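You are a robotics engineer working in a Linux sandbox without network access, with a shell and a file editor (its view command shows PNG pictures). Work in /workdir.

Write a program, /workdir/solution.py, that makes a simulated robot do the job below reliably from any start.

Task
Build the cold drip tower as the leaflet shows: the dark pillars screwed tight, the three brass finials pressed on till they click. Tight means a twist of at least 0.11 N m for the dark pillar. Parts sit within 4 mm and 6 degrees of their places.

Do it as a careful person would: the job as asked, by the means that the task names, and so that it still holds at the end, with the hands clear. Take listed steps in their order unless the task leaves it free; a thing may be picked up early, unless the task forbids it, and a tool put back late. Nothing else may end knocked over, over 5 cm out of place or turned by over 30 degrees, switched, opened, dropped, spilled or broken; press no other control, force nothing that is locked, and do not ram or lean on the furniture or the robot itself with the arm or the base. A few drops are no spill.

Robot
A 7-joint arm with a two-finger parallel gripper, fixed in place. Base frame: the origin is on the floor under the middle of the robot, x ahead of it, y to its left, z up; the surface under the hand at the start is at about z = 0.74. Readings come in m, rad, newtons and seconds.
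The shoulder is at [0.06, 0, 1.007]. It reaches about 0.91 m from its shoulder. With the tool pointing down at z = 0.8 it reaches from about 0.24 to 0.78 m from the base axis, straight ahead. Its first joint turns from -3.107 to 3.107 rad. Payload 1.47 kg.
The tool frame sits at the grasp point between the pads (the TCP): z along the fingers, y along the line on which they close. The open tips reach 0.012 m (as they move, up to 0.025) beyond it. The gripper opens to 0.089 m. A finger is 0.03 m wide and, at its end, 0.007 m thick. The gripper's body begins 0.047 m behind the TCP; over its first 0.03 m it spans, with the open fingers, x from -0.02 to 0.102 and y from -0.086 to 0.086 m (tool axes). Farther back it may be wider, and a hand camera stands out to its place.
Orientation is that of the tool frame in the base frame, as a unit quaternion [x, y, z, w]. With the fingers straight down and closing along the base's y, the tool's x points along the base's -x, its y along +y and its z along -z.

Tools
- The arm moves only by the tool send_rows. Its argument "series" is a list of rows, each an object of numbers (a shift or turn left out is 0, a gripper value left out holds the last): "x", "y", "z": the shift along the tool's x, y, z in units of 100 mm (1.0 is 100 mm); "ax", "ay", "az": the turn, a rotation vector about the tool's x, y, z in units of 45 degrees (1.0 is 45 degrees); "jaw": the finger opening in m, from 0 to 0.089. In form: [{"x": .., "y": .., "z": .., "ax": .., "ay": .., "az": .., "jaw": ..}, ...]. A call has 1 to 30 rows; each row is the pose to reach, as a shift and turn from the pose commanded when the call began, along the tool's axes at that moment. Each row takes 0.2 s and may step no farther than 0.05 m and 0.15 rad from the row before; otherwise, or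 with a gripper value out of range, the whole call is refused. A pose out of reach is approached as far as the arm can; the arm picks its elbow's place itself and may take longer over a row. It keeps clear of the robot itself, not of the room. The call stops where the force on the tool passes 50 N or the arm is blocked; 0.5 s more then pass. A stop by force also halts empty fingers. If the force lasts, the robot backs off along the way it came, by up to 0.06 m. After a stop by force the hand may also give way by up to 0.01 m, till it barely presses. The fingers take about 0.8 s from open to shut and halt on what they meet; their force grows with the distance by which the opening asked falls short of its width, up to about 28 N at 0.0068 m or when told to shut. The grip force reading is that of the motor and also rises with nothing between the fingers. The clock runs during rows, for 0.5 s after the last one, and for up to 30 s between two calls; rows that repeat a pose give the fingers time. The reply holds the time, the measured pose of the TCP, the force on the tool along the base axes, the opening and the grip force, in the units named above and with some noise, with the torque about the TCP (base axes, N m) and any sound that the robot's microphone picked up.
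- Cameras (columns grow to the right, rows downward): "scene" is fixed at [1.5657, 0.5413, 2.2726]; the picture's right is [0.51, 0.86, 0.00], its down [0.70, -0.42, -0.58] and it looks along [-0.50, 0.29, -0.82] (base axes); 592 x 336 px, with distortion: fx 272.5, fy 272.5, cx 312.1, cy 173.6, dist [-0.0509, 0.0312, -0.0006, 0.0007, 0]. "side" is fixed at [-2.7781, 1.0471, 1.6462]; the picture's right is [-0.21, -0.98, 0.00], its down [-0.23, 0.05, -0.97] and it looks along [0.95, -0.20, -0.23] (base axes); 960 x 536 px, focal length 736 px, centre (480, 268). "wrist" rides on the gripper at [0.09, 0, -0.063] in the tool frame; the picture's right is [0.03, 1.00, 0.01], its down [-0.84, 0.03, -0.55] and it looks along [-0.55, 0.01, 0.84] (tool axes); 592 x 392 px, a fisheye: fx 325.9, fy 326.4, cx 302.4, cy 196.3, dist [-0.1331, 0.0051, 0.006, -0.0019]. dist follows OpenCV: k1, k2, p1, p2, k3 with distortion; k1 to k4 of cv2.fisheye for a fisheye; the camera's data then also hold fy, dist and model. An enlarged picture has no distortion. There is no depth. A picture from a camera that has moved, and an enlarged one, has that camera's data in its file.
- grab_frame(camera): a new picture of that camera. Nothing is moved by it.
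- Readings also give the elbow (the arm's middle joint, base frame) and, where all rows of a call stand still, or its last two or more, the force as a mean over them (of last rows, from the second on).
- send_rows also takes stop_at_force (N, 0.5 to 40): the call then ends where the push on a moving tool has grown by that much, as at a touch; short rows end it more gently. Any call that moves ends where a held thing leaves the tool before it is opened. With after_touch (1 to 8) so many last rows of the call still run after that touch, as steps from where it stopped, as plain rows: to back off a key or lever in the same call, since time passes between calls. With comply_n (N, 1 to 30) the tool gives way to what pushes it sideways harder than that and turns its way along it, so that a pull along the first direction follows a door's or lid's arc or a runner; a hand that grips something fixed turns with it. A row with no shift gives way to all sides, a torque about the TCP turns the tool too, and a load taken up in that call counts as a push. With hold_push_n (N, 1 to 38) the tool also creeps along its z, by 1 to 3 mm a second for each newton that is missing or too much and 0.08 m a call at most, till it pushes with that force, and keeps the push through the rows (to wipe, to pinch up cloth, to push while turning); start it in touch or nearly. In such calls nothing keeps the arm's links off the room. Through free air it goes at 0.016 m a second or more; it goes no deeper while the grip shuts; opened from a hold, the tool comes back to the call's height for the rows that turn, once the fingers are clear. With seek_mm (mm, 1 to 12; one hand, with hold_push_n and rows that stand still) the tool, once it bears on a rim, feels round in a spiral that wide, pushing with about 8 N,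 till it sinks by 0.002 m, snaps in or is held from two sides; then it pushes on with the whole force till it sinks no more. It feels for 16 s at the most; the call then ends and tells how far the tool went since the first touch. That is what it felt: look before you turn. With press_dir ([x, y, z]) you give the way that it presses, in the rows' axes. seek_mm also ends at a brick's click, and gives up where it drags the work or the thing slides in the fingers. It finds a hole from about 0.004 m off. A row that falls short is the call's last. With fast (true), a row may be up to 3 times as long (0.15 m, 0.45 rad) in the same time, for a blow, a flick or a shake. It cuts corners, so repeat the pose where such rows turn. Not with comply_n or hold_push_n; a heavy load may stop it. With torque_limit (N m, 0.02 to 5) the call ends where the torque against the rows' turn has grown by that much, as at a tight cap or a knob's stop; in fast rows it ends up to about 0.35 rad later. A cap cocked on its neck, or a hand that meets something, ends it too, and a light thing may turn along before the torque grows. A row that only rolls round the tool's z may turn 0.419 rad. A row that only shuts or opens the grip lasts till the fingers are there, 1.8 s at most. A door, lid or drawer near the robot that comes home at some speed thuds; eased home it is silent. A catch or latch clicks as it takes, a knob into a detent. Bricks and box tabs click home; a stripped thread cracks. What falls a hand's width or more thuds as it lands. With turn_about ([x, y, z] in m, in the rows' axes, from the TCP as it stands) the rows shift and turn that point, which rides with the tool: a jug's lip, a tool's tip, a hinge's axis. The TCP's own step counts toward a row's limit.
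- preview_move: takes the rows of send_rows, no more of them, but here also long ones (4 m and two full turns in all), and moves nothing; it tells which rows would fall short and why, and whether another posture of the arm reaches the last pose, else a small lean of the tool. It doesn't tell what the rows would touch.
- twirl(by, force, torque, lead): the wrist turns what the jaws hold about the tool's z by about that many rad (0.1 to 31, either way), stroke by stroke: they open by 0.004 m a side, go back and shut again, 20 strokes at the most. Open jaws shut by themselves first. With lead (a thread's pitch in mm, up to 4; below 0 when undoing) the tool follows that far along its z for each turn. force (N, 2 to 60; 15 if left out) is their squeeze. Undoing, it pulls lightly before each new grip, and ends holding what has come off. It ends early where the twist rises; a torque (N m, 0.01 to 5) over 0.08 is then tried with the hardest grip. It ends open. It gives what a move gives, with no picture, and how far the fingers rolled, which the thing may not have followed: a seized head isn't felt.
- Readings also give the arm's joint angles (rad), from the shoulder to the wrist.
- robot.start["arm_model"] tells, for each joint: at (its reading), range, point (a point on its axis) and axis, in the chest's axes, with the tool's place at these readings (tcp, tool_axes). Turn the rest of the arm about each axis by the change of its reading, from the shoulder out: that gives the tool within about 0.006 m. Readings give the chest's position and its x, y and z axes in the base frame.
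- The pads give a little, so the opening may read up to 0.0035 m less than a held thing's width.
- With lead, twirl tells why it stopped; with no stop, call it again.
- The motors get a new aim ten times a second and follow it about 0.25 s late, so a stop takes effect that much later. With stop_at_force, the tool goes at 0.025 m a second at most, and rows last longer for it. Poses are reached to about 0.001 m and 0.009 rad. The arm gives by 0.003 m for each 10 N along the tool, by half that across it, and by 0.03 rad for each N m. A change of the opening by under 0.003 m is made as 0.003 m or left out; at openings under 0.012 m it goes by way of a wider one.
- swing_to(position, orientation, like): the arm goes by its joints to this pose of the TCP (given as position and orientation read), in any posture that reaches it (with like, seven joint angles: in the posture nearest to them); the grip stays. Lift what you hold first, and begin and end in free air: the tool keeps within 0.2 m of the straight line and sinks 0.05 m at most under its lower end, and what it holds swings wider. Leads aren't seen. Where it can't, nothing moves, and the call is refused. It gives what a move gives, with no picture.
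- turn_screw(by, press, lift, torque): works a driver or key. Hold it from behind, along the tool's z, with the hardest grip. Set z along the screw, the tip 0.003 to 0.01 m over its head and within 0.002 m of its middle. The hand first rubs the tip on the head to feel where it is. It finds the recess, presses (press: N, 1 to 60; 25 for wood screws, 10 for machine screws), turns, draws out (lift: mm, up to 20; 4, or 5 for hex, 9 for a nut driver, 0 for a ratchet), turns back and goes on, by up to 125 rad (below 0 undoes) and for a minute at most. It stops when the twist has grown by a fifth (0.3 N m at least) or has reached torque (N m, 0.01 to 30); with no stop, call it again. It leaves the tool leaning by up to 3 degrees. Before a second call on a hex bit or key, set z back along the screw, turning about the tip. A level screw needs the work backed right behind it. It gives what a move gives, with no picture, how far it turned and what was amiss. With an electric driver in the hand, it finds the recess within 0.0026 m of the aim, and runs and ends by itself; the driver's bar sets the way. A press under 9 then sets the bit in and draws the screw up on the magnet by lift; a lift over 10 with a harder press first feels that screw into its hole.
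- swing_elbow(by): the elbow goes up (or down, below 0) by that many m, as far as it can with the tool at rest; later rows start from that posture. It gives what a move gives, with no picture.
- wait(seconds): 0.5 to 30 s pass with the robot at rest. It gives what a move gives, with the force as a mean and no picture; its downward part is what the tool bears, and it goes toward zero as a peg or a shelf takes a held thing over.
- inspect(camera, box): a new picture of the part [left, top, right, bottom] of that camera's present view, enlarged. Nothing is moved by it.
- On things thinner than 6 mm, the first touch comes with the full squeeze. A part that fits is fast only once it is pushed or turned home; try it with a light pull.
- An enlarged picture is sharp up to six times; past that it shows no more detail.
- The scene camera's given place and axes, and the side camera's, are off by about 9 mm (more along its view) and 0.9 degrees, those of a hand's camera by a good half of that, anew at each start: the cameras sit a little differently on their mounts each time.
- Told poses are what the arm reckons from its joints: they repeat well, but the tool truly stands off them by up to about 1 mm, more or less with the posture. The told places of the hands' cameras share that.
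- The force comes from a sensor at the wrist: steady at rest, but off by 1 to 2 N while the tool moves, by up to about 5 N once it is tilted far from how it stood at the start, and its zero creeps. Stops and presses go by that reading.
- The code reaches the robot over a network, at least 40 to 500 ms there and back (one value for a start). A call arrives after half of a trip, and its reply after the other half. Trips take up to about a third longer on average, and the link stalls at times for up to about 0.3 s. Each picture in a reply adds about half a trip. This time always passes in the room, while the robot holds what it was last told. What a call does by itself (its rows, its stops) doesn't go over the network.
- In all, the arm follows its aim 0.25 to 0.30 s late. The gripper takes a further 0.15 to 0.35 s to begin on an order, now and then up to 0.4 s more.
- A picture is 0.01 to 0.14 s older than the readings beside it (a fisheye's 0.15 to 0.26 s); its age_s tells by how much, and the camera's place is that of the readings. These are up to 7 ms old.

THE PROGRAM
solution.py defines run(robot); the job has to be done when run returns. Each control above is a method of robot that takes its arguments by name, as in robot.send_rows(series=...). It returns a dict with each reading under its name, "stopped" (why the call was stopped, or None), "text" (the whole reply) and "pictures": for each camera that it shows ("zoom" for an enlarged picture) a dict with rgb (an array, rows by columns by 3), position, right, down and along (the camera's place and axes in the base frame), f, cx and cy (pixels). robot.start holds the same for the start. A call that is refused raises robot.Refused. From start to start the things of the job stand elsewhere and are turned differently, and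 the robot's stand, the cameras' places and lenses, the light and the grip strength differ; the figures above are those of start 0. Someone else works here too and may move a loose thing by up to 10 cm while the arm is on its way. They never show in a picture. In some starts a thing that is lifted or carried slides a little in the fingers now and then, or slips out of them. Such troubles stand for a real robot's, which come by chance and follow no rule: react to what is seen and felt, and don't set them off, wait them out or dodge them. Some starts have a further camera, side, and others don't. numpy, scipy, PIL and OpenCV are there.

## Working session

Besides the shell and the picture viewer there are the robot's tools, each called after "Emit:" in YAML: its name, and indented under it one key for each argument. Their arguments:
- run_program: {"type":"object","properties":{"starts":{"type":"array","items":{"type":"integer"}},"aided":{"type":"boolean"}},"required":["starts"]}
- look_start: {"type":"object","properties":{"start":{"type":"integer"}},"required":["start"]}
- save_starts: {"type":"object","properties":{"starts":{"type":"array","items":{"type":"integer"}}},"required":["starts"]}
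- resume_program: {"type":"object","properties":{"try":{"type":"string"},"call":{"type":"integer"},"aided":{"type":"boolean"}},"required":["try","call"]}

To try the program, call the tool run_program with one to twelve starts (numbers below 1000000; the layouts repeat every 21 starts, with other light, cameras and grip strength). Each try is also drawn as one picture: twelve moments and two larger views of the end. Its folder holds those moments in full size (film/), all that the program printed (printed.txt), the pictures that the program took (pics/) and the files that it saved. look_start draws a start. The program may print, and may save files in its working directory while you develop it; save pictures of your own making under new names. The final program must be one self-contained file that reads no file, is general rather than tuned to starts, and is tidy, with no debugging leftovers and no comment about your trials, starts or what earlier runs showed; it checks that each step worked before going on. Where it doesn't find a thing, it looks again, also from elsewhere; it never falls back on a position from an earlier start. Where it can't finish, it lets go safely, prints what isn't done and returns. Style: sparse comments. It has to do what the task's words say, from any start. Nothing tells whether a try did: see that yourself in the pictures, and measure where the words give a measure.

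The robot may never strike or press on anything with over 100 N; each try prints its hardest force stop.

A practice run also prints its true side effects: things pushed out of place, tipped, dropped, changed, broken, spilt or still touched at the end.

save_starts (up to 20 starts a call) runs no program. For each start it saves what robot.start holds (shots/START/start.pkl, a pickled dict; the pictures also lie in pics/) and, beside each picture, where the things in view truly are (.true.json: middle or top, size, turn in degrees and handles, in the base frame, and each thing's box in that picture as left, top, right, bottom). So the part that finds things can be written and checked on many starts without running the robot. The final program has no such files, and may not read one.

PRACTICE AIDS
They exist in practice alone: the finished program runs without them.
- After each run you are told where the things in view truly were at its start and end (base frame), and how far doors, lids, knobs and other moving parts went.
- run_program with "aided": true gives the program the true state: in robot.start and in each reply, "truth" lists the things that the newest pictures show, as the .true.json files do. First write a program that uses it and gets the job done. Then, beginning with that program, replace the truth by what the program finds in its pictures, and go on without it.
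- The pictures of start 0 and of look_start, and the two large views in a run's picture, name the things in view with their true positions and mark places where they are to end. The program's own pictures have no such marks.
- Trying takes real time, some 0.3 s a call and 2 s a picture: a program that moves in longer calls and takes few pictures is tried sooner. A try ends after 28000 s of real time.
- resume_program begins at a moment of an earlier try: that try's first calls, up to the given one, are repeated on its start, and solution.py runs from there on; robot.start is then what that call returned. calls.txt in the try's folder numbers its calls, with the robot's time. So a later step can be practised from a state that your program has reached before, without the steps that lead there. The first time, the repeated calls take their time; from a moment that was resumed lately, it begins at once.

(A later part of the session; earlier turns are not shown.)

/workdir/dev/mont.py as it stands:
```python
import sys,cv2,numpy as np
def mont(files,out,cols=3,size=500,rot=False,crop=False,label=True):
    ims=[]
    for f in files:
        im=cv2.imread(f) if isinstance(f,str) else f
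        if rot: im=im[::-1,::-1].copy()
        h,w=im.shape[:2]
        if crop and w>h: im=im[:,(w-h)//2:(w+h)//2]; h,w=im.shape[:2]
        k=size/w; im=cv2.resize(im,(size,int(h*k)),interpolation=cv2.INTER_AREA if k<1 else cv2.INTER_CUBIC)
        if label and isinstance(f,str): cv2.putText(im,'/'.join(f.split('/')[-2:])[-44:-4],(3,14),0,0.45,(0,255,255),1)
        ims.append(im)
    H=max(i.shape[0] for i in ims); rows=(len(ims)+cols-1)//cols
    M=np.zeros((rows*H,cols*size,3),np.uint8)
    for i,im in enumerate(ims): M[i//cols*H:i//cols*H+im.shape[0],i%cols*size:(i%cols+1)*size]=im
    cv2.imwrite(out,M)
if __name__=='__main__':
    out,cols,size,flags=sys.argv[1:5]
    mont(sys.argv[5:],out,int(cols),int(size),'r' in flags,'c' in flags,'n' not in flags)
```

```bash
cd /workdir && sed -n 260,500p src/60_build.py; cat dev/hooks.py dev/mk.sh dev/s.sh dev/ln.sh dev/rp.py dev/ed.py
```

```text
        return pose_for(target, self.hand.held, spin - wrap(spin, THIRDS[1]) * (target.kind is SHELF))

    def lower(self, target):
        """Lowers the held part until it is felt to sit; where it lands on a rim, it is tried a little aside."""
        hand, entry, seated = self.hand, target.entry, target.kind.proud * target.size + 2 * MM
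        for offset in np.vstack([np.zeros(3), 1.2 * MM * spokes(4), 2.4 * MM * spokes(7), 3.7 * MM * spokes(10)]):
            pose = self.aligned(target)
            hand.settle(shifted(pose, offset + (entry + 4 * MM) * UP), hand.held.foot)
            start = hand.aim
            for force in (4, 8, 14, 20):
                touched = hand.feel((pose[0][2] - hand.pose[0][2] - (5 + 0.4 * force) * MM) * UP, force, 2 * MM)
                short = hand.pose[0][2] - pose[0][2]
                if touched and (short < seated or force > 4 and short < min(seated + 3 * MM, entry - 3 * MM)):
                    return
                if short > entry - 2 * MM:
                    break
            self.eye.measure_held()
            if touched and abs(hand.load[0].foot[2] - target.foot[2]) < seated:
                return
            hand.line(shifted(start, 0.01 * UP), 8 * MM)
            if not touched:
                break
        raise Trouble(f"the {target.kind.name} does not go into its place")

    def release(self):
        hand = self.hand
        hand.held = None
        hand.grip(max(hand.opening, hand.clamp + 0.012))
        hand.line(shifted(hand.aim, 0.02 * UP), 0.01)

    def put(self, seat):
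        """Sets the held part into its seat and adds it to the tower; the fingers stay round it."""
        hand, eye, support = self.hand, self.eye, seat.on[0]
        if not seat.holds(hand.load[0]):
            self.bring(seat.target())
            if seat.kind is not SHELF and not eye.track() and not self.failed:
                raise Trouble("the tower is not where it was")
            if support.kind in (TUBE, GLOBE) and (seen := eye.measure(support)) and norm(seen.foot - support.foot) < 3 * MM:
                support.update(seen)
        hand.sounds, self.rolled = "", 0.0
        if not seat.holds(hand.load[0]):
            self.lower(seat.target())
        self.add(hand.load[0], seat)
        hand.held = None

    def add(self, part, seat):
        foot = at_height(part.foot, seat.target().foot[2])
        self.room.tower.append(part.placed(foot, turn_onto(part.axis, UP) @ part.axes))

    def secure(self, seat):
        """Fastens the newest part of the tower as its kind needs, lets go, and checks it."""
        part = self.room.tower[-1]
        if part.kind is DARK:
            self.screw(part)
        self.release()
        if not (self.press(part) if part.kind is FINIAL else self.seen_seated(part, seat)):
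            self.room.loose.insert(0, self.room.tower.pop())
            raise Trouble(f"the {part.kind.name} is not in its place")

    def seen_seated(self, part, seat):
        eye = self.eye
        self.look_down_on(part, self.hand.aim)
        for roll in (None, 1.2, -1.2):
            if roll is None or any(eye.go(eye.viewpoint(part.top, 0.22, roll, lean)) for lean in (0, 0.3, 0.6)):
                if (seen := eye.measure(part)) and seat.holds(seen):
                    part.update(seen)
                    return True
        return False

    def screw(self, pillar):
        """Screws a dark pillar in, held from straight above; one that binds early is backed out again."""
        hand, (_, held, width) = self.hand, grips(pillar)[0]
        if abs(hand.opening - width) > 4 * MM or angle_between(hand.pose[1][:, 2], -UP) > 0.025:
            self.release()
            plan = self.best_pose(pillar, held, width, SPINS, 0.05)
            if not plan:
                raise Trouble("a dark pillar cannot be reached from above")
            self.grasp(pillar.placed(pillar.at(4)), shifted(plan[1], 4 * pillar.size * UP), width)
        for _ in range(3):
            hand.note(self.robot.twirl(by=22, force=15, torque=TIGHT, lead=1.25))
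            self.rolled += abs(hand.reading["fingers rolled"])
            if "torque" in str(hand.reading["stopped"]):
                if self.rolled > 8:
                    return
                hand.note(self.robot.twirl(by=-self.rolled - 1, force=25, lead=-1.25))
                self.rolled = 0.0
        self.room.loose.insert(0, self.room.tower.pop())
        raise Trouble("a dark pillar does not come tight")

    def press(self, finial):
        """Presses a finial home with the side of the shut fingers until it is heard to snap."""
        hand, axes = self.hand, tool_axes(0.0, np.pi / 2).T
        under = finial.placed(np.array([-15, 0, 12]) * MM - FINIAL.height * finial.size * axes[:, 2], axes)
        plan = self.best_pose(finial, under, 0, SPINS, 0.02)
        if not plan:
            raise Trouble("a finial cannot be reached to press it")
        self.hover(plan[1], 0.025, 0)
        hand.grip(0)
        hand.settle(shifted(plan[1], 8 * MM * UP))
        touched = hand.feel(-16 * MM * UP, step=2 * MM)
        for force in (12, 20, 28, 38, 38):
            if touched and not hand.snapped:
                hand.follow([hand.aim] * 6, hold_push_n=force, press_dir=(-UP @ hand.aim[1]).tolist())
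        hand.line(shifted(hand.aim, 0.04 * UP), 8 * MM)
        hand.aim = hand.pose
        if touched and not hand.snapped:
            raise Trouble("a finial does not click")
        return touched

    def check_studs(self, seat):
        """Measures the pillars that are to carry a shelf, looking in between two of them."""
        eye, target = self.eye, seat.target()
        roll = wrap(bearing(target.axes[:, 0]) + np.pi - self.hand.arm.azimuth(target.foot), THIRDS[1])
        if any(eye.go(eye.viewpoint(target.foot, 0.23, roll, lean)) for lean in (0, 0.2, 0.4)):
            for pillar in seat.on:
                seen = eye.measure(pillar, tilt=0.015 if pillar.kind is PALE else 0.002)
                if seen and seen.score > 0.7:
                    pillar.update(seen)

    def still_holding(self):
        hand = self.hand
        if hand.held:
            hand.clamp = 0
            hand.grip(0)
            hand.clamp = hand.opening
            if hand.opening < 4 * MM:
                self.missing, hand.held = hand.load[0], None
        return bool(hand.held)

    def recover(self, seat):
        """After a trouble: looks at the tower and for what is missing; a held part is laid down now and then."""
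        if self.still_holding():
            self.eye.measure_held()
            if seat.holds(self.hand.load[0]):
                return
            if self.origin.kind is not seat.kind or len(self.failed) % 3 == 0:
                self.lay_down(self.better_place(seat.target()) or self.origin)
        else:
            self.release()
        self.eye.check_tower()
        if self.missing:
            self.eye.seek(self.missing)
            self.missing = None

    def clear_the_way(self, urgent):
        """Moves a part aside that would come to be out of reach behind the tower."""
        for part in self.room.loose:
            if part.kind in (FINIAL, GLOBE, COVER) and self.overshadowed(part) and (urgent or self.plan_grip(part)):
                target = Part(part.kind, part.size, self.room.tower[0].at(290))
                self.locate(part, target)
                self.pick(part, target, aside=True)

    def fetch(self, seat):
        """Takes a part for the seat into the fingers, unless it is found sitting there."""
        if seat.kind in (DARK, PALE) and seat.hole == 0 and len(self.failed) < 5:
            self.clear_the_way(urgent=seat.kind is PALE)
        if seat.kind is SHELF:
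            self.check_studs(seat)
        if self.failed:
            self.room.loose = sorted(self.room.loose, key=lambda part: part.kind is seat.kind and not self.plan_grip(part))
        part = self.eye.find(seat.kind)
        self.locate(part, seat.target())
        if seat.holds(part):
            self.room.loose.remove(part)
            self.add(part, seat)
        else:
            self.pick(part, seat.target())

    def install(self, seat):
        step, self.failed, self.hand.sounds = len(self.room.tower), [], ""
        while True:
            try:
                if self.failed:
                    self.recover(seat)
                if len(self.room.tower) == step and not self.hand.held:
                    self.fetch(seat)
                if self.hand.held:
                    self.put(seat)
                return self.secure(seat)
            except (Trouble, self.robot.Refused) as trouble:
                self.failed.append(self.goal)
                if len(self.failed) > 13:
                    del self.room.tower[step:]
                    raise Stuck(trouble) from trouble

    def seats(self):
        """The steps of the leaflet that are still to do."""
        def placed(kind):
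            return [part for part in self.room.tower if part.kind is kind]

        steps = [(DARK, placed(BASE), 18, hole) for hole in range(3)]
        steps += [(CARAFE, placed(BASE), 28), (SHELF, placed(DARK), 118),
                  (TUBE, placed(SHELF)[:1], -2), (BASKET, placed(TUBE), 25)]
        steps += [(PALE, placed(SHELF)[:1], 10, hole) for hole in range(3)] + [(SHELF, placed(PALE), 130)]
        steps += [(FINIAL, placed(SHELF)[1:], 10, hole) for hole in range(3)]
        steps += [(CUP, placed(SHELF)[1:], -24), (GLOBE, placed(CUP), 37), (COVER, placed(GLOBE), 95)]
        return [Seat(*step) for step in steps[len(self.room.tower[1:]):]]

    def build(self):
        for _ in range(3):
            with contextlib.suppress(Trouble):
                self.eye.survey()
                break
        else:
            raise Stuck("the base is not seen well enough")
        while seats := self.seats():
            self.install(seats[0])

    def stand_clear(self):
        """Sets down whatever is still held and takes the hand away."""
        hand, regardless = self.hand, contextlib.suppress(Trouble, self.robot.Refused)
        with regardless:
            if self.still_holding():
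                self.lay_down(self.origin)
        with regardless:
            if self.still_holding():
                hand.feel((self.room.table - hand.pose[0][2]) * UP)
                self.release()
        with regardless:
            azimuth = hand.arm.azimuth(hand.pose[0]) + 0.5
            self.hover((hand.arm.place(azimuth, 0.45, self.room.table), tool_axes(azimuth)), 0.45, OPEN)


def run(robot):
    builder = Builder(robot)
    try:
        builder.build()
        print("The tower is built.")
    except Stuck as reason:
        print(f"Stopped: {reason}. Not done: {', '.join(seat.kind.name for seat in builder.seats())}.")
    builder.stand_clear()

# ======== practice hooks
import pickle, time, traceback, os
np.set_printoptions(suppress=True, linewidth=200)
_f = lambda v, k=1e3, n=1: str(np.round(np.asarray(v, float) * k, n).tolist()).replace(' ', '')
class _Robot:
    def __init__(s, r): s.r = r; s.start = r.start; s.Refused = r.Refused; s.n = 0; s.truth = r.start.get('truth'); s.log = open('log.txt', 'w')
    def __getattr__(s, name):
        def call(**k):
            s.n += 1
            r = getattr(s.r, name)(**k)
            if r.get('truth'): s.truth = r['truth']
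            who = '>'.join(f.name for f in traceback.extract_stack()[:-1] if f.name in _NAMES)[-44:]
            if name == 'preview_move' and ('short by' in r['text']): _say('  preview', s.n, r['text'][:160])
            if 'position' in r:
                std = ('time_s', 'position', 'orientation', 'force', 'torque', 'grip_', 'joint', 'elbow', 'chest', 'mean force', 'truth')
                extra = ' '.join(l for l in r['text'].split('\n') if not l.startswith(std))
                opts = {a: b for a, b in k.items() if a not in ('series', 'press_dir', 'position', 'orientation', 'like')}
                print(f"#{s.n} {r['time_s']:.0f}s {who} {name if name != 'send_rows' else len(k['series'])} {opts or ''} p{_f(r['position'])} F{_f(r.get('mean force', r['force']), 1)} T{_f(r['torque'], 1, 2)} w{r['grip_width']*1e3:.1f} q{_f(r['joint angles'], 1)} {extra[:260]}", file=s.log, flush=True)
                if name == 'twirl' or 'heard' in extra or 'reach' in extra or (r['stopped'] and 'stop_at_force' not in k): _say('  ' + name, s.n, k.get('hold_push_n', ''), _f(r['force'], 1), extra[:120])
            return r
        return call
_NAMES = {n for c in (Builder, Eye, Hand) for n in vars(c)} - {'build', 'install', 'follow', 'line'}
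_R = None; _plain = Eye.view
def _say(*a):
    print(*a, file=_R.log, flush=True)
def _draw(v, parts, name):
    im = np.asarray(v.picture['rgb'])[..., ::-1].copy(); im[v.clear < 0.5, 0] = 120
    for p in parts:
        for u in outline(p, v, 3)[0][0]:
            if abs(u).max() < 5000: cv2.circle(im, tuple(int(x) for x in np.round(u * 8)), 7, (255, 0, 255), -1, cv2.LINE_AA, 3)
    cv2.imwrite(f'v{_R.n:04d}_{name}.jpg', im)
def _wrap(cls, name, after):
    old = getattr(cls, name)
    def new(self, *a, **k):
        pre = copy.deepcopy(a[0].foot) if a and isinstance(a[0], Part) else copy.copy(getattr(getattr(self, 'hand', None), 'held', None))
        r = old(self, *a, **k); after(self, r, pre, *a); return r
    setattr(cls, name, new)
def _view(s, v, pre, p):
    s.last = v; v.file = os.path.abspath(f'p{_R.n:04d}.pkl')
    q = dict(p); q['rgb'] = cv2.imencode('.png', p['rgb'])[1]
    pickle.dump(dict(q, pose=s.hand.pose, jaw=s.hand.opening, q=s.hand.joints, mount=s.mount, state=_state(s.room, s, s.hand)), open(f'p{_R.n:04d}.pkl', 'wb'))
_short = lambda p: p.kind.name.split()[0 if 'pillar' in p.kind.name else -1]
_last = [0]; _refine = refine
def refine(*a, **k):
    r = _refine(*a, **k); _last[0] = r.score; return r
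_D = lambda p: p and (round(float(p.score), 2), _f(p.middle, 1e3, 0), int(np.degrees(p.tilt)))
def _seek(s, r, pre, *a):
    _say('  seek', _R.n, 'done')
def _strays(s, r, pre, *a):
    _say('  strays', _R.n, [_D(p) for p in r])
_views = []; _hunt = hunt
def hunt(p, v, *a):
    r = _hunt(p, v, *a); _views[:] = [v, r]; return r
def _examine(s, r, pre, p, *a):
    _draw(s.last, [r] if r else _views[1][:1] if _views else [], 'exam_' + _short(p)); _say('  examine', _R.n, _short(p), _D(p), '->', _D(r), '' if r or not _views else [_D(x) for x in _views[1][:1]]); _views.clear()
def _confirm(s, r, pre, p, *a):
    _draw(s.last, [r or p], 'see_' + _short(p)); _say('  confirm', _R.n, _short(p), r and (round(float(r.score), 2), _f(r.middle), 'moved', _f(r.foot - pre), 'axis', _f(r.axis, 1, 3)))
def _measure(s, r, pre, p, *a):
    r, p = bool(r), r or p.placed(p.foot, score=_last[0])
    _draw(s.last, [p], 'tower_' + _short(p)); _say('  measure', _R.n, _short(p), r, round(float(p.score), 2), _f(p.foot), 'moved', _f(p.foot - pre), 'axis', _f(p.axis[:2], 1, 3), 'spin', _f(bearing(p.axes[:, 0]), 57.3))
def _held(s, r, pre, *a):
    h = s.hand.held; _draw(s.last, [h.carried(s.hand.pose)], 'held_' + _short(h)); _say('  held', _R.n, _short(h), round(float(h.score), 2), 'foot moved', _f(h.foot - pre.foot), 'turned', _f(turn_of(h.axes @ pre.axes.T), 1, 3))
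def _stock(s, r, pre, *a):
    _say('  stock', [(_short(p), round(float(p.score), 2), _f(p.middle[:2], 1e3, 0)) for p in s.room.loose])
def _cal(s, r, pre, *a):
    _say('  cal', len(a[1]), _f(s.mount), 'base', _f(r.foot), round(r.size * 1e3, 4))
_P = lambda p: p and (p.kind.name, p.size, p.foot, p.axes, p.score)
_K = {k.name: k for k in KIT + [BASE]}
_U = lambda t: t and Part(_K[t[0]], *t[1:])
def _state(room, eye, hand):
    return dict(table=room.table, fixtures=room.fixtures, loose=[_P(p) for p in room.loose], tower=[_P(p) for p in room.tower], mount=eye.mount, neutral=eye.neutral, held=_P(hand.held), aim=hand.aim, n=_R.n, homes=[_P(p) for p in room.homes], stations=[(pose, os.path.basename(v.file)) for pose, v in eye.stations])
for _n, _a in (('view', _view), ('confirm', _confirm), ('measure', _measure), ('measure_held', _held), ('take_stock', _stock), ('seek', _seek), ('strays', _strays), ('examine', _examine), ('calibrate', _cal)): _wrap(Eye, _n, _a)
_grasp = Builder.grasp
def _grasped(s, p, pose, w):
    h = p.seen_from(pose); lean = angle_between(pose[1][:, 2], -UP); pitch = np.arctan2(h.axis[0], -h.axis[2])
    if lean > 0.2 or p.lying and p.kind is not FINIAL: _say('  grasp', _R.n, _short(p), f'lean {lean:.2f} pitch {pitch:.2f} w {w*1e3:.0f}')
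    return _grasp(s, p, pose, w)
Builder.grasp = _grasped
_note = Hand.note
def _noted(s, r):
    try: _note(s, r)
    except Trouble:
        p = s.load[0]; _say('  SLIP', _R.n, _short(p), f'h {(p.bottom - s.room.table)*1e3:.0f} d {norm((p.foot - s.room.tower[0].foot)[:2])*1e3:.0f} w {s.opening*1e3:.0f}'); raise
Hand.note = _noted
_al = Builder.aligned
def _aligned(s, t):
    s.hand.goal = _al(s, t); return s.hand.goal
Builder.aligned = _aligned
_feel = Hand.feel
def _felt(s, *a, **k):
    r = _feel(s, *a, **k)
    if traceback.extract_stack()[-2].name == 'lower': _say('  lowered', _R.n, r, _f(s.pose[0] - s.goal[0]), 'F', _f(s.reading['force'], 1))
    return r
Hand.feel = _felt
_init = Trouble.__init__
def _trouble(s, *a): _init(s, *a); _say('  TROUBLE', _R.n, *a)
Trouble.__init__ = _trouble
class _Stop(BaseException): pass
_install = Builder.install
def _inst(s, seat):
    k = len(s.room.tower)
    pickle.dump(_state(s.room, s.eye, s.hand), open(f'state{k}.pkl', 'wb')); _say(f'STEP {k} {seat.kind.name} after call {_R.n} cpu {time.process_time():.0f}')
    if k > _LAST: raise _Stop
    return _install(s, seat)
Builder.install = _inst
_run = run
def run(robot):
    global _R
    _R = _Robot(robot)
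    try:
        if _RESUME:
            st = pickle.load(open(_RESUME, 'rb')); first = pickle.load(open(os.path.dirname(_RESUME) + '/start.pkl', 'rb')); now = _R.start; _R.start = first
            pickle.dump(first, open('start.pkl', 'wb'))
            def survey(eye):
                room, hand = eye.room, eye.hand; hand.note(now); _R.n = st['n']
                room.table, room.fixtures, room.loose, room.tower = st['table'], st['fixtures'], [_U(p) for p in st['loose']], [_U(p) for p in st['tower']]
                eye.mount, eye.neutral, hand.held, hand.aim = st['mount'], st['neutral'], _U(st['held']), st['aim']; eye.lens.remount(eye.mount)
                room.homes = [_U(p) for p in st['homes']]
                for pose, name in st['stations']:
                    p = pickle.load(open(os.path.dirname(_RESUME) + '/' + name, 'rb')); pickle.dump(p, open(name, 'wb')); p['rgb'] = cv2.imdecode(p['rgb'], 1)
                    keep = hand.pose, hand.opening; hand.pose, hand.opening = p['pose'], p['jaw']; eye.stations.append((pose, _plain(eye, p))); hand.pose, hand.opening = keep; eye.stations[-1][1].file = name
            Eye.survey = survey
        else:
            pickle.dump(dict(robot.start), open('start.pkl', 'wb'))
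        _run(_R); _say('END', _R.n)
    except _Stop: pass
    except Exception: _say(traceback.format_exc()); print(traceback.format_exc().splitlines()[-1])
#!/bin/bash
# [DROP=p] mk.sh LAST [try step]
cd /workdir
R=None; [ -n "$2" ] && R="'/workdir/runs/$2/state$3.pkl'" && grep "^STEP $3 " runs/$2/log.txt
( cat src/*.py; echo; echo "_LAST=$1; _RESUME=$R; _DROP=${DROP:-0}"; cat dev/hooks.py; [ -n "$DROP" ] && cat dev/drops.py ) > solution.py; python3 -c "exec(open('solution.py').read())"
#!/bin/bash
python3 /workdir/dev/sm.py "$@" | sed "s/'//g; s/\.0\([],]\)/\1/g; s/<send_rows[^>]*held thing[^>]*>//g; s/TROUBLE/T/g; s/examine/ex/g; s/ the / /g; s/\(brass\|glass\|round\|coffee\|drip\) //g; s/, / /g; s/ -> /→/g"
#!/bin/bash
# ln.sh run from to [width]: all log lines between two calls
awk -v a=$2 -v b=$3 '/^#/{n=substr($1,2)+0} n>=a && n<=b' /workdir/runs/$1/log.txt | sed "s/'//g; s/, / /g; s/ T\[[^]]*\]//; s/look_down_on>hover>//; s/>go_along//; s/stopped in row \([0-9]*\): the force on the tool changed.*/touch\1/; s/stop_at_force: //" | cut -c1-${4:-170}
exec(open('/workdir/dev/off.py').read())
_U=lambda t:t and Part(KINDS[t[0]],*t[1:]); _say=print
_f = lambda v, k=1e3, n=1: str(np.round(np.asarray(v, float) * k, n).tolist()).replace(' ', '')
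def rdir(run): return sorted(glob.glob(f'/workdir/runs/{run}')+glob.glob(f'/workdir/runs/{run}_*'))[0]
def builder(run,st,stations=False):
    class R: start=pickle.load(open(rdir(run)+'/start.pkl','rb'))
    if isinstance(st,int): st=pickle.load(open(rdir(run)+f'/state{st}.pkl','rb'))
    b=Builder(R); room,eye,hand=b.room,b.eye,b.hand
    room.table, room.fixtures, room.loose, room.tower = st['table'], st['fixtures'], [_U(p) for p in st['loose']], [_U(p) for p in st['tower']]
    eye.mount, eye.neutral, hand.held, hand.aim = st['mount'], st['neutral'], _U(st['held']), st['aim']; eye.lens.remount(eye.mount); hand.pose=hand.aim
    room.homes=[_U(p) for p in st.get('homes',[])]
    for pose,name in st.get('stations',[]) if stations else []:
        p=pickle.load(open(rdir(run)+'/'+name,'rb')); p['rgb']=cv2.imdecode(p['rgb'],1); hand.pose,hand.opening=p['pose'],p['jaw']; eye.stations.append((pose,eye.view(p))); hand.pose=hand.aim
    return b
def replay(run,n):
    p=pickle.load(open(rdir(run)+f'/p{n:04d}.pkl','rb')); p['rgb']=cv2.imdecode(p['rgb'],1); b=builder(run,p['state'])
    b.hand.pose,b.hand.opening,b.hand.joints=p['pose'],p['jaw'],p['q']; b.v=b.eye.view(p); b.eye.zoom=lambda *a,**k:b.v; b.eye.frame=lambda:b.v
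    return b
def edit(p, *pairs):
    import glob
    p=glob.glob(f'/workdir/src/*{p}.py')[0] if '/' not in p else p
    s=open(p).read()
    for a,b in pairs:
        if isinstance(a,tuple):
            i=s.index(a[0]); j=s.index(a[1],i) if a[1] else len(s); s=s[:i]+b+s[j:]
        else:
            assert s.count(a)==1,(s.count(a),a); s=s.replace(a,b)
    open(p,'w').write(s)
```

```bash
cd /workdir && ls runs | tail -12; dev/ln.sh 032_start20 775 835 200
```

```text
029_start7
030_start14
031_start1
031_start16
031_start20
032_start20
032_start42
032_start44
032_start48
032_start57
032_start58
033_start48
#775 1575s fetch>locate>examine>go>travel>swing swing_to  p[369.4,473.5,1015.6] F[-0.1,0.3,-0.4] w88.8 q[1.1,0.3,0.0,1.5,-0.4,1.4,0.3] 
#776 1577s fetch>locate>examine>go>travel>swing swing_to  p[404.0,506.5,921.7] F[0.1,0.6,0.1] w88.8 q[1.1,0.9,0.0,0.8,-0.3,1.8,-0.6] 
#777 1578s fetch>locate>examine>zoom>rest 1  p[403.8,506.4,921.6] F[0.1,0.2,-0.0] w88.8 q[1.1,0.9,0.0,0.8,-0.3,1.8,-0.6] 
#779 1580s fetch>locate>examine>go>travel>swing swing_to  p[385.1,499.1,936.6] F[0.5,-0.5,0.2] w88.8 q[1.1,0.5,0.1,1.5,-0.4,1.3,-1.2] 
#780 1581s fetch>locate>examine>go>travel>swing swing_to  p[316.8,448.1,921.6] F[0.4,0.3,-0.2] w88.8 q[1.2,0.1,0.0,2.1,-0.5,0.8,-1.7] 
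#781 1582s fetch>locate>examine>zoom>rest 1  p[316.8,448.2,921.6] F[0.3,0.2,-0.3] w88.8 q[1.2,0.1,0.0,2.1,-0.5,0.8,-1.7] 
  examine 782 finial (0.0 [392.0,431.0,739.0] 85) -> (0.0 [381.0,421.0,740.0] 85) 
#783 1599s fetch>pick>grasp>hover>travel 6  p[316.3,448.0,1123.4] F[0.5,0.0,-0.5] w88.8 q[1.1,-0.0,0.1,1.7,-0.4,1.3,-1.9] 
#784 1601s fetch>pick>grasp>hover>travel>grip 2  p[316.3,448.3,1124.2] F[0.0,0.1,-0.3] w27.3 q[1.1,-0.0,0.1,1.7,-0.4,1.3,-1.9] 
#785 1603s fetch>pick>grasp>hover>travel>swing swing_to  p[389.7,409.8,1075.9] F[-0.4,0.0,-0.6] w27.3 q[1.5,0.3,-0.6,1.4,0.0,1.5,-2.0] 
#786 1604s fetch>pick>grasp>hover>travel>swing swing_to  p[369.1,428.0,1161.8] F[-0.3,-0.1,-0.1] w27.3 q[1.9,0.5,-1.4,1.2,0.4,1.8,-2.0] 
#787 1606s fetch>pick>grasp>hover>travel 6  p[369.1,428.0,921.3] F[0.0,0.0,-0.3] w27.3 q[2.1,0.6,-1.3,1.9,0.5,1.1,-2.0] 
#788 1613s fetch>pick>grasp>settle 29 {5} p[369.4,428.1,781.2] F[-0.2,0.3,-0.5] w27.3 q[1.9,0.8,-1.0,2.0,0.7,0.8,-2.1] 
#789 1615s fetch>pick>grasp>feel 7 {4} p[369.2,428.4,759.8] F[0.1,0.1,-0.3] w27.3 q[1.9,0.8,-0.9,2.0,0.7,0.8,-2.1] 
#790 1616s fetch>pick>grasp>grip 2  p[369.1,428.3,759.6] F[0.1,0.1,-0.2] w17.5 q[1.9,0.8,-0.9,2.0,0.7,0.8,-2.1] 
#791 1618s fetch>pick>feel 8 {8} p[369.6,428.1,789.9] F[-0.1,0.0,-0.8] w17.5 q[1.9,0.8,-1.0,2.0,0.7,0.8,-2.1] 
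#792 1624s put>bring>hover>travel 24  p[329.4,333.2,1045.2] F[-0.2,-0.1,-0.4] w17.5 q[2.4,0.6,-1.8,1.8,0.5,1.6,-0.4] 
#793 1627s put>bring>hover>travel 7  p[329.7,332.7,1209.6] F[-0.3,0.2,-0.9] w17.5 q[2.0,0.4,-1.6,1.1,0.4,2.1,-0.4] 
#794 1628s put>bring>hover>travel>swing swing_to  p[492.8,182.4,1105.6] F[-0.2,0.8,0.0] w17.5 q[1.7,0.0,-1.1,1.7,-0.3,1.5,0.3] 
#795 1630s put>bring>hover>travel>swing swing_to  p[518.2,183.5,1130.4] F[0.3,0.5,-0.5] w17.5 q[1.2,-0.4,-0.6,2.2,-1.0,1.0,1.0] 
#796 1632s put>bring>hover>travel>swing swing_to  p[369.2,275.7,1161.4] F[0.5,0.0,-0.7] w17.5 q[0.8,-0.8,0.0,2.7,-1.6,0.4,1.7] 
#797 1633s put>bring>hover>travel 4  p[369.1,276.0,1080.8] F[0.6,0.0,-1.0] w17.5 q[0.8,-0.8,0.0,2.8,-2.0,0.5,2.1] 
#798 1634s put>bring>measure_held>zoom>rest 1  p[369.2,276.1,1081.3] F[0.6,0.1,-1.0] w17.5 q[0.8,-0.8,0.0,2.8,-2.0,0.5,2.1] 
  held 799 finial 0.92 foot moved [0.3,-0.0,0.4] turned [-0.003,-0.004,0.0]
#800 1635s put>track>measure>zoom>rest 1  p[369.2,276.1,1081.2] F[0.6,0.1,-1.0] w17.5 q[0.8,-0.8,0.0,2.8,-2.0,0.5,2.1] 
  measure 801 shelf True 0.77 [440.6,315.3,995.3] moved [-0.3,0.3,0.0] axis [0.0,0.0] spin -29.8
#802 1638s put>lower>settle 9 {5} p[368.5,276.7,1044.8] F[0.5,0.2,-1.1] w17.5 q[0.8,-0.7,0.0,2.8,-2.1,0.6,2.3] 
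#803 1640s put>lower>feel 12 {4} p[367.9,277.2,1030.9] F[0.1,0.1,-0.1] w17.5 q[0.9,-0.7,0.0,2.9,-2.1,0.6,2.4] touch11
  lowered 803 True [-0.1,0.6,-0.4] F [0.1,0.1,-0.1]
#804 1642s secure>release>grip 2  p[368.5,276.3,1030.9] F[0.3,0.1,-0.5] w29.2 q[0.9,-0.7,0.0,2.9,-2.1,0.6,2.4] 
#805 1643s secure>release 4  p[368.3,276.2,1051.0] F[0.4,0.3,-0.6] w29.2 q[0.8,-0.7,0.0,2.8,-2.1,0.6,2.3] 
#806 1644s secure>press>hover>travel 1  p[367.8,275.9,1068.8] F[0.5,0.0,-0.9] w29.2 q[0.8,-0.8,0.0,2.8,-2.0,0.5,2.2] 
#807 1646s secure>press>hover>travel>grip 2  p[367.9,275.9,1068.9] F[0.4,0.0,-0.8] w0.0 q[0.8,-0.8,0.0,2.8,-2.0,0.5,2.2] 
#808 1648s secure>press>hover>travel>swing swing_to  p[375.6,278.7,1067.4] F[0.3,0.2,-1.1] w0.0 q[0.9,-0.7,-0.0,2.9,-2.6,0.7,2.7] 
#809 1648s secure>press>grip 2  p[375.6,278.8,1067.8] F[0.2,0.0,-0.9] w0.0 q[0.9,-0.7,-0.0,2.9,-2.6,0.7,2.7] 
#810 1650s secure>press>settle 5 {5} p[376.2,278.0,1050.7] F[0.4,-0.1,-0.6] w0.0 q[0.9,-0.7,-0.0,2.9,-2.6,0.7,2.7] 
#811 1651s secure>press>settle 2  p[374.8,278.6,1051.0] F[0.3,-0.3,-0.7] w0.0 q[0.9,-0.7,-0.0,2.9,-2.6,0.7,2.7] 
#812 1652s secure>press>settle 2  p[376.0,278.3,1050.9] F[0.2,0.0,-0.8] w0.0 q[0.9,-0.7,-0.0,2.9,-2.6,0.7,2.7] 
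#813 1654s secure>press>feel 10 {4} p[376.0,278.4,1042.3] F[0.4,-0.2,0.0] w0.0 q[0.9,-0.7,-0.0,2.9,-2.6,0.8,2.7] touch9
#814 1656s secure>press 6 {hold_push_n: 12} p[376.6,279.5,1042.1] F[-0.9,-1.2,10.2] w0.0 q[0.9,-0.6,-0.0,2.9,-2.6,0.8,2.7] 
#815 1658s secure>press 6 {hold_push_n: 20} p[377.1,279.8,1041.8] F[-2.1,-2.3,18.9] w0.0 q[0.9,-0.6,-0.0,2.9,-2.6,0.8,2.8] 
#816 1660s secure>press 6 {hold_push_n: 28} p[376.7,280.3,1041.4] F[-3.6,-3.9,26.9] w0.0 q[0.9,-0.6,-0.0,2.9,-2.7,0.8,2.8] 
#817 1662s secure>press 6 {hold_push_n: 38} p[377.3,282.4,1040.4] F[-4.8,-2.7,35.3] w0.0 q[0.9,-0.6,-0.0,2.9,-2.7,0.9,2.8] heard: pop pop
  send_rows 817 38 [-4.8,-1.5,37.5] heard: pop pop
#818 1664s secure>press 6 {hold_push_n: 38} p[376.9,282.6,1040.2] F[-5.0,-1.8,38.1] w0.0 q[0.9,-0.6,-0.0,2.9,-2.7,0.9,2.8] 
#819 1666s secure>press 7  p[377.1,279.3,1050.6] F[0.8,0.2,-0.8] w0.0 q[0.9,-0.7,-0.0,2.9,-2.6,0.7,2.7] 
  TROUBLE 819 a finial does not click
#820 1667s recover>release>grip 2  p[377.1,279.3,1050.6] F[0.8,0.2,-0.7] w28.9 q[0.9,-0.7,-0.0,2.9,-2.6,0.7,2.7] 
#821 1669s recover>release 4  p[376.8,279.3,1070.8] F[0.6,-0.1,-0.8] w28.9 q[0.9,-0.7,-0.0,2.9,-2.6,0.7,2.7] 
#822 1670s recover>check_tower>go>travel 2  p[377.4,278.8,1121.5] F[0.7,0.0,-0.2] w28.9 q[0.8,-0.8,-0.1,2.8,-2.5,0.5,2.5] 
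#823 1672s recover>check_tower>go>travel>grip 2  p[377.2,279.3,1121.2] F[0.5,-0.0,-0.4] w88.8 q[0.8,-0.8,-0.1,2.8,-2.5,0.5,2.5] 
#824 1674s recover>check_tower>go>travel>swing swing_to  p[524.2,197.0,1311.8] F[0.7,0.4,-0.6] w88.8 q[0.7,-0.4,-0.0,2.1,-1.7,1.0,1.7] 
#825 1676s recover>check_tower>go>travel>swing swing_to  p[544.6,171.6,1279.1] F[-0.1,0.2,-0.2] w88.8 q[0.7,-0.1,-0.0,1.5,-0.8,1.5,0.8] 
#826 1677s recover>check_tower>go>travel>swing swing_to  p[461.5,299.7,1229.6] F[-1.1,0.1,0.2] w88.8 q[0.6,0.3,0.0,0.8,-0.0,2.0,-0.0] 
#827 1678s recover>check_tower>frame>rest 1  p[461.5,299.7,1229.6] F[-0.7,0.6,0.0] w88.8 q[0.6,0.3,0.0,0.8,-0.0,2.0,-0.0] 
#829 1679s recover>check_tower>track>measure>zoom>rest 1  p[461.5,299.7,1229.6] F[-0.7,0.6,0.0] w88.8 q[0.6,0.3,0.0,0.8,-0.0,2.0,-0.0] 
  measure 830 shelf True 0.98 [442.4,315.4,995.3] moved [0.0,-0.1,0.0] axis [0.0,0.0] spin -33.8
#831 1681s secure>release>grip 2  p[461.5,299.7,1229.6] F[-0.7,0.6,0.0] w88.8 q[0.6,0.3,0.0,0.8,-0.0,2.0,-0.0] 
#832 1682s secure>release 4  p[461.2,299.8,1249.7] F[-0.7,0.5,0.0] w88.8 q[0.6,0.5,0.0,0.5,-0.0,2.2,-0.0] 
#833 1684s secure>press>hover>travel>grip 2  p[461.2,299.7,1249.4] F[-0.8,0.4,-0.0] w0.0 q[0.6,0.5,0.0,0.5,-0.0,2.2,-0.0] 
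#834 1686s secure>press>hover>travel>swing swing_to  p[385.9,358.0,1228.0] F[-0.6,0.1,-0.4] w0.0 q[0.5,0.1,0.1,1.3,0.6,1.8,-0.8] 
#835 1688s secure>press>hover>travel>swing swing_to  p[355.9,366.7,1216.4] F[-0.5,-0.2,-0.8] w0.0 q[0.4,-0.2,-0.0,2.0,1.2,1.5,-1.5] 
```

```bash
cd /workdir && grep -n "STEP\|cal \|TROUBLE\|SLIP" runs/032_start20/log.txt | cut -c1-200; grep "secure>press" runs/032_start20/log.txt | grep -v "travel" | head -40 | cut -c1-190; ls runs/032_start20 | grep -v "^p0\|^p1" | tr '\n' ' ' | cut -c1-3000
```

```text
36:  cal 6 [-7.6,5.8,0.3,-3.6,-7.4,7.4] base [441.0,316.3,731.7] 0.9542
60:  cal 11 [-7.6,5.5,0.3,-4.2,-7.5,7.2] base [441.0,316.6,731.9] 0.9545
61:STEP 1 dark pillar after call 84 cpu 67
93:STEP 2 dark pillar after call 113 cpu 69
121:STEP 3 dark pillar after call 138 cpu 71
149:STEP 4 glass carafe after call 163 cpu 73
175:STEP 5 round shelf after call 187 cpu 74
208:STEP 6 glass tube after call 218 cpu 76
234:STEP 7 coffee basket after call 242 cpu 79
263:STEP 8 pale pillar after call 269 cpu 81
292:STEP 9 pale pillar after call 296 cpu 83
322:STEP 10 pale pillar after call 324 cpu 85
349:STEP 11 round shelf after call 349 cpu 86
382:STEP 12 brass finial after call 380 cpu 88
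399:  TROUBLE 400 there is no brass finial where one seemed to be
508:  TROUBLE 532 the brass finial had to be laid anew
555:STEP 13 brass finial after call 580 cpu 218
596:STEP 14 brass finial after call 618 cpu 222
627:  TROUBLE 651 the brass finial cannot be gripped where it is
655:  TROUBLE 682 the brass finial cannot be gripped where it is
692:  TROUBLE 722 the brass finial cannot be gripped where it is
722:  TROUBLE 755 the brass finial cannot be gripped where it is
785:  TROUBLE 819 a finial does not click
812:  TROUBLE 846 a finial does not click
837:  TROUBLE 871 a finial does not click
863:  TROUBLE 897 a finial does not click
888:  TROUBLE 922 a finial does not click
914:  TROUBLE 949 a finial does not click
940:  TROUBLE 975 a finial does not click
966:  TROUBLE 1002 a finial does not click
992:  TROUBLE 1028 a finial does not click
1017:  TROUBLE 1053 a finial does not click
#576 1195s secure>press>grip 2  p[501.3,298.7,1068.1] F[0.2,-0.1,-0.9] T[0.07,-0.04,0.08] w0.0 q[0.3,-0.0,-0.1,2.3,1.8,1.3,-2.4] 
#577 1197s secure>press>settle 5 {'stop_at_force': 5} p[501.3,298.5,1050.8] F[0.4,-0.5,-0.9] T[0.06,-0.04,0.12] w0.0 q[0.3,0.0,-0.1,2.3,1.8,1.3,-2.4] 
#578 1199s secure>press>feel 10 {'stop_at_force': 4} p[501.1,298.4,1043.5] F[-0.2,-0.2,-0.1] T[0.11,-0.04,0.03] w0.0 q[0.3,0.0,-0.1,2.3,1.8,1.3,-2.4] stopped in row 7: the force on the tool 
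#579 1201s secure>press 6 {'hold_push_n': 12} p[501.6,298.8,1042.0] F[-0.3,-0.4,9.6] T[0.21,-0.05,0.1] w0.0 q[0.3,0.1,-0.1,2.3,1.8,1.3,-2.4] heard: snap
#580 1203s secure>press 7  p[501.9,298.8,1074.5] F[0.3,0.0,-0.8] T[0.05,-0.03,0.08] w0.0 q[0.3,-0.0,-0.1,2.3,1.8,1.3,-2.3] 
#612 1257s secure>press>grip 2  p[404.6,367.2,1067.7] F[0.7,-0.3,-0.7] T[-0.02,-0.12,0.09] w0.0 q[1.0,-0.3,-0.0,2.6,-2.5,0.8,2.7] 
#613 1258s secure>press>settle 5 {'stop_at_force': 5} p[404.0,366.8,1050.5] F[0.2,0.0,-0.6] T[-0.03,-0.12,0.03] w0.0 q[1.0,-0.3,-0.0,2.6,-2.5,0.9,2.7] 
#614 1259s secure>press>settle 2  p[404.8,367.5,1050.7] F[0.2,0.0,-0.7] T[-0.04,-0.13,0.02] w0.0 q[1.0,-0.3,0.0,2.6,-2.5,0.9,2.7] 
#615 1261s secure>press>feel 10 {'stop_at_force': 4} p[404.9,368.3,1043.8] F[0.5,0.0,0.3] T[0.0,-0.16,0.05] w0.0 q[1.0,-0.3,0.0,2.6,-2.5,0.9,2.7] stopped in row 7: the force on the tool chan
#616 1263s secure>press 6 {'hold_push_n': 12} p[406.1,369.1,1043.1] F[0.0,-0.6,9.6] T[0.02,-0.23,0.08] w0.0 q[1.0,-0.3,0.0,2.7,-2.5,0.9,2.7] 
#617 1265s secure>press 6 {'hold_push_n': 20} p[406.3,369.9,1042.0] F[-0.4,-1.1,17.7] T[0.09,-0.36,0.07] w0.0 q[1.0,-0.3,0.0,2.7,-2.5,1.0,2.8] heard: snap
#618 1267s secure>press 7  p[405.3,367.8,1065.4] F[0.6,-0.2,-0.8] T[-0.02,-0.14,0.08] w0.0 q[1.0,-0.3,0.0,2.6,-2.5,0.8,2.7] 
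#809 1648s secure>press>grip 2  p[375.6,278.8,1067.8] F[0.2,0.0,-0.9] T[-0.02,-0.14,0.02] w0.0 q[0.9,-0.7,-0.0,2.9,-2.6,0.7,2.7] 
#810 1650s secure>press>settle 5 {'stop_at_force': 5} p[376.2,278.0,1050.7] F[0.4,-0.1,-0.6] T[-0.04,-0.1,0.05] w0.0 q[0.9,-0.7,-0.0,2.9,-2.6,0.7,2.7] 
#811 1651s secure>press>settle 2  p[374.8,278.6,1051.0] F[0.3,-0.3,-0.7] T[-0.03,-0.12,0.07] w0.0 q[0.9,-0.7,-0.0,2.9,-2.6,0.7,2.7] 
#812 1652s secure>press>settle 2  p[376.0,278.3,1050.9] F[0.2,0.0,-0.8] T[-0.02,-0.14,0.03] w0.0 q[0.9,-0.7,-0.0,2.9,-2.6,0.7,2.7] 
#813 1654s secure>press>feel 10 {'stop_at_force': 4} p[376.0,278.4,1042.3] F[0.4,-0.2,0.0] T[-0.01,-0.16,0.05] w0.0 q[0.9,-0.7,-0.0,2.9,-2.6,0.8,2.7] stopped in row 9: the force on the tool 
#814 1656s secure>press 6 {'hold_push_n': 12} p[376.6,279.5,1042.1] F[-0.9,-1.2,10.2] T[0.0,-0.2,-0.01] w0.0 q[0.9,-0.6,-0.0,2.9,-2.6,0.8,2.7] 
#815 1658s secure>press 6 {'hold_push_n': 20} p[377.1,279.8,1041.8] F[-2.1,-2.3,18.9] T[0.04,-0.28,0.15] w0.0 q[0.9,-0.6,-0.0,2.9,-2.6,0.8,2.8] 
#816 1660s secure>press 6 {'hold_push_n': 28} p[376.7,280.3,1041.4] F[-3.6,-3.9,26.9] T[0.03,-0.29,0.12] w0.0 q[0.9,-0.6,-0.0,2.9,-2.7,0.8,2.8] 
#817 1662s secure>press 6 {'hold_push_n': 38} p[377.3,282.4,1040.4] F[-4.8,-2.7,35.3] T[0.12,-0.54,0.06] w0.0 q[0.9,-0.6,-0.0,2.9,-2.7,0.9,2.8] heard: pop, pop
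#818 1664s secure>press 6 {'hold_push_n': 38} p[376.9,282.6,1040.2] F[-5.0,-1.8,38.1] T[0.1,-0.54,0.09] w0.0 q[0.9,-0.6,-0.0,2.9,-2.7,0.9,2.8] 
#819 1666s secure>press 7  p[377.1,279.3,1050.6] F[0.8,0.2,-0.8] T[-0.03,-0.13,0.04] w0.0 q[0.9,-0.7,-0.0,2.9,-2.6,0.7,2.7] 
#838 1691s secure>press>grip 2  p[382.8,276.4,1068.0] F[0.0,0.4,-0.7] T[0.02,-0.05,0.02] w0.0 q[0.2,-0.5,0.0,2.8,1.9,1.2,-2.4] 
#839 1693s secure>press>settle 5 {'stop_at_force': 5} p[382.7,276.6,1050.7] F[0.1,0.3,-0.6] T[0.02,-0.04,0.04] w0.0 q[0.2,-0.4,-0.0,2.8,1.9,1.2,-2.4] 
#840 1695s secure>press>feel 10 {'stop_at_force': 4} p[383.1,276.8,1042.4] F[0.1,-0.1,-0.2] T[0.05,-0.05,0.04] w0.0 q[0.2,-0.4,-0.0,2.8,1.9,1.2,-2.4] stopped in row 8: the force on the tool 
#841 1697s secure>press 6 {'hold_push_n': 12} p[383.7,277.1,1041.6] F[-2.1,-0.3,10.6] T[0.11,-0.06,-0.03] w0.0 q[0.2,-0.4,-0.0,2.8,1.9,1.3,-2.5] 
#842 1699s secure>press 6 {'hold_push_n': 20} p[385.1,277.4,1041.3] F[-3.2,-0.4,18.9] T[0.14,-0.11,0.02] w0.0 q[0.2,-0.4,-0.0,2.8,1.9,1.3,-2.5] 
#843 1700s secure>press 6 {'hold_push_n': 28} p[384.9,277.1,1040.6] F[-4.2,-0.2,26.6] T[0.2,-0.16,0.1] w0.0 q[0.2,-0.4,-0.0,2.8,1.9,1.3,-2.5] 
#844 1702s secure>press 6 {'hold_push_n': 38} p[385.9,277.6,1040.4] F[-5.8,-1.2,36.6] T[0.25,-0.22,0.05] w0.0 q[0.2,-0.4,-0.0,2.8,2.0,1.3,-2.5] 
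#845 1704s secure>press 6 {'hold_push_n': 38} p[386.0,277.6,1040.3] F[-6.0,-1.4,38.6] T[0.24,-0.21,0.06] w0.0 q[0.2,-0.4,-0.0,2.8,2.0,1.3,-2.5] 
#846 1706s secure>press 7  p[384.3,277.4,1057.3] F[-0.1,0.0,-0.9] T[0.05,-0.05,0.01] w0.0 q[0.2,-0.5,0.0,2.8,1.9,1.2,-2.4] 
#863 1729s secure>press>grip 2  p[388.3,271.2,1067.6] F[0.2,0.2,-0.1] T[-0.08,-0.05,-0.03] w0.0 q[1.2,-0.2,0.1,2.6,-1.6,1.5,2.3] 
#864 1731s secure>press>settle 5 {'stop_at_force': 5} p[388.4,271.3,1050.5] F[0.3,0.2,0.1] T[-0.07,-0.02,-0.04] w0.0 q[1.2,-0.2,0.1,2.6,-1.6,1.5,2.4] 
#865 1733s secure>press>feel 10 {'stop_at_force': 4} p[388.4,271.2,1040.7] F[-0.2,0.1,-0.1] T[-0.09,-0.09,-0.03] w0.0 q[1.2,-0.2,0.1,2.6,-1.6,1.5,2.4] stopped in row 8: the force on the tool
#866 1735s secure>press 6 {'hold_push_n': 12} p[387.7,272.9,1039.3] F[-1.4,-0.6,10.3] T[-0.01,-0.06,0.0] w0.0 q[1.2,-0.2,0.1,2.6,-1.6,1.5,2.4] 
#867 1737s secure>press 6 {'hold_push_n': 20} p[386.9,274.2,1038.1] F[-2.4,-0.8,18.7] T[0.03,-0.02,-0.03] w0.0 q[1.2,-0.2,0.1,2.6,-1.6,1.5,2.5] 
#868 1738s secure>press 6 {'hold_push_n': 28} p[387.3,274.9,1038.0] F[-3.6,-1.0,26.9] T[0.09,0.02,-0.08] w0.0 q[1.2,-0.1,0.1,2.6,-1.6,1.5,2.5] 
#869 1740s secure>press 6 {'hold_push_n': 38} p[388.2,273.8,1029.9] F[-3.4,-1.0,31.3] T[-0.14,-0.53,0.02] w0.0 q[1.2,-0.1,0.1,2.6,-1.6,1.5,2.5] 
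#870 1742s secure>press 6 {'hold_push_n': 38} p[388.7,275.9,1029.3] F[-1.1,-0.3,35.7] T[-0.19,-0.87,-0.02] w0.0 q[1.2,-0.1,0.1,2.6,-1.6,1.6,2.5] 
calls.txt film film.png log.txt pics printed.txt solution.py start.pkl state1.pkl state10.pkl state11.pkl state12.pkl state13.pkl state14.pkl state2.pkl state3.pkl state4.pkl state5.pkl state6.pkl state7.pkl state8.pkl state9.pkl v0088_see_dark.jpg v0098_held_dark.jpg v0100_tower_base.jpg v0113_tower_dark.jpg v0116_see_dark.jpg v0126_held_dark.jpg v0128_tower_base.jpg v0138_tower_dark.jpg v0141_see_dark.jpg v0151_held_dark.jpg v0153_tower_base.jpg v0163_tower_dark.jpg v0166_see_carafe.jpg v0176_held_carafe.jpg v0178_tower_base.jpg v0187_tower_carafe.jpg v0191_tower_dark.jpg v0193_tower_dark.jpg v0195_tower_dark.jpg v0198_see_shelf.jpg v0210_held_shelf.jpg v0218_tower_shelf.jpg v0221_see_tube.jpg v0231_held_tube.jpg v0233_tower_shelf.jpg v0242_tower_tube.jpg v0246_see_basket.jpg v0256_held_basket.jpg v0258_tower_shelf.jpg v0260_tower_tube.jpg v0269_tower_basket.jpg v0272_see_pale.jpg v0285_held_pale.jpg v0287_tower_shelf.jpg v0296_tower_pale.jpg v0300_see_pale.jpg v0310_held_pale.jpg v0312_tower_shelf.jpg v0324_tower_pale.jpg v0328_see_pale.jpg v0338_held_pale.jpg v0340_tower_shelf.jpg v0349_tower_pale.jpg v0353_tower_pale.jpg v0355_tower_pale.jpg v0357_tower_pale.jpg v0361_see_shelf.jpg v0371_held_shelf.jpg v0380_tower_shelf.jpg v0385_see_finial.jpg v0400_exam_finial.jpg v0408_tower_shelf.jpg v0437_exam_finial.jpg v0450_exam_finial.jpg v0500_exam_finial.jpg v0513_exam_finial.jpg v0516_see_finial.jpg v0527_held_finial.jpg v0542_tower_shelf.jpg v0555_exam_finial.jpg v0566_held_finial.jpg v0568_tower_shelf.jpg v0587_see_finial.jpg v0602_held_finial.jpg v0604_tower_shelf.jpg v0625_see_finial.jpg v0643_exam_finial.jpg v0661_tower_shelf.jpg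 v0676_exam_finial.jpg v0692_tower_shelf.jpg v0714_exam_finial.jpg v0732_tower_shelf.jpg v0748_exam_finial.jpg v0764_tower_shelf.jpg v0782_exam_finial.jpg v0799_held_finial.jpg v0801_tower_shelf.jpg v0830_tower_shelf.jpg v0856_tower_shelf.jpg v0881_tower_shelf.jpg v0907_tower_shelf.jpg v0932_tower_shelf.jpg v0960_tower_shelf.jpg v0985_tower_shelf.jpg v1013_tower_shelf.jpg v1038_tower_shelf.jpg 
```

```bash
cd /workdir && cat dev/pic.py; python3 dev/pic.py 3 560 032_start20:604 032_start20:764 032_start20:782 032_start20:799 032_start20:801 032_start20:830; grep -n "heard" runs/032_start20/log.txt | grep "^[0-9]*:#" | cut -c1-200 | sed 's/ T\[.*heard/ heard/'
```

```text
import sys,glob,pickle,cv2
sys.path.insert(0,'/workdir/dev')
from mont import mont
# pic.py cols size run:call ...   (overlay if there is one, else the raw picture)
ims=[]
for a in sys.argv[3:]:
    if ':' in a: r,a=a.split(':')
    n=int(a); d=glob.glob(f'/workdir/runs/{r}')[0]; f=glob.glob(f'{d}/v{n:04d}*')
    if not f: n=max(k for k in [int(x[-8:-4]) for x in glob.glob(f'{d}/p*.pkl')] if k<=n)
    im=cv2.imread(f[-1]) if f else cv2.imdecode(pickle.load(open(f'{d}/p{n:04d}.pkl','rb'))['rgb'],1)[...,::-1].copy()
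    h,w=im.shape[:2]
    if h>w: im=cv2.copyMakeBorder(im,0,0,0,h-w,0)
    cv2.putText(im,f'{r} {n}',(4,22),0,0.8,(0,255,255),2); ims.append(im)
mont(ims,'/tmp/a.png',int(sys.argv[1]),int(sys.argv[2]))
552:#579 1201s secure>press 6 {'hold_push_n': 12} p[501.6,298.8,1042.0] F[-0.3,-0.4,9.6] heard: snap
593:#617 1265s secure>press 6 {'hold_push_n': 20} p[406.3,369.9,1042.0] F[-0.4,-1.1,17.7] heard: snap
781:#817 1662s secure>press 6 {'hold_push_n': 38} p[377.3,282.4,1040.4] F[-4.8,-2.7,35.3] heard: pop, pop
```

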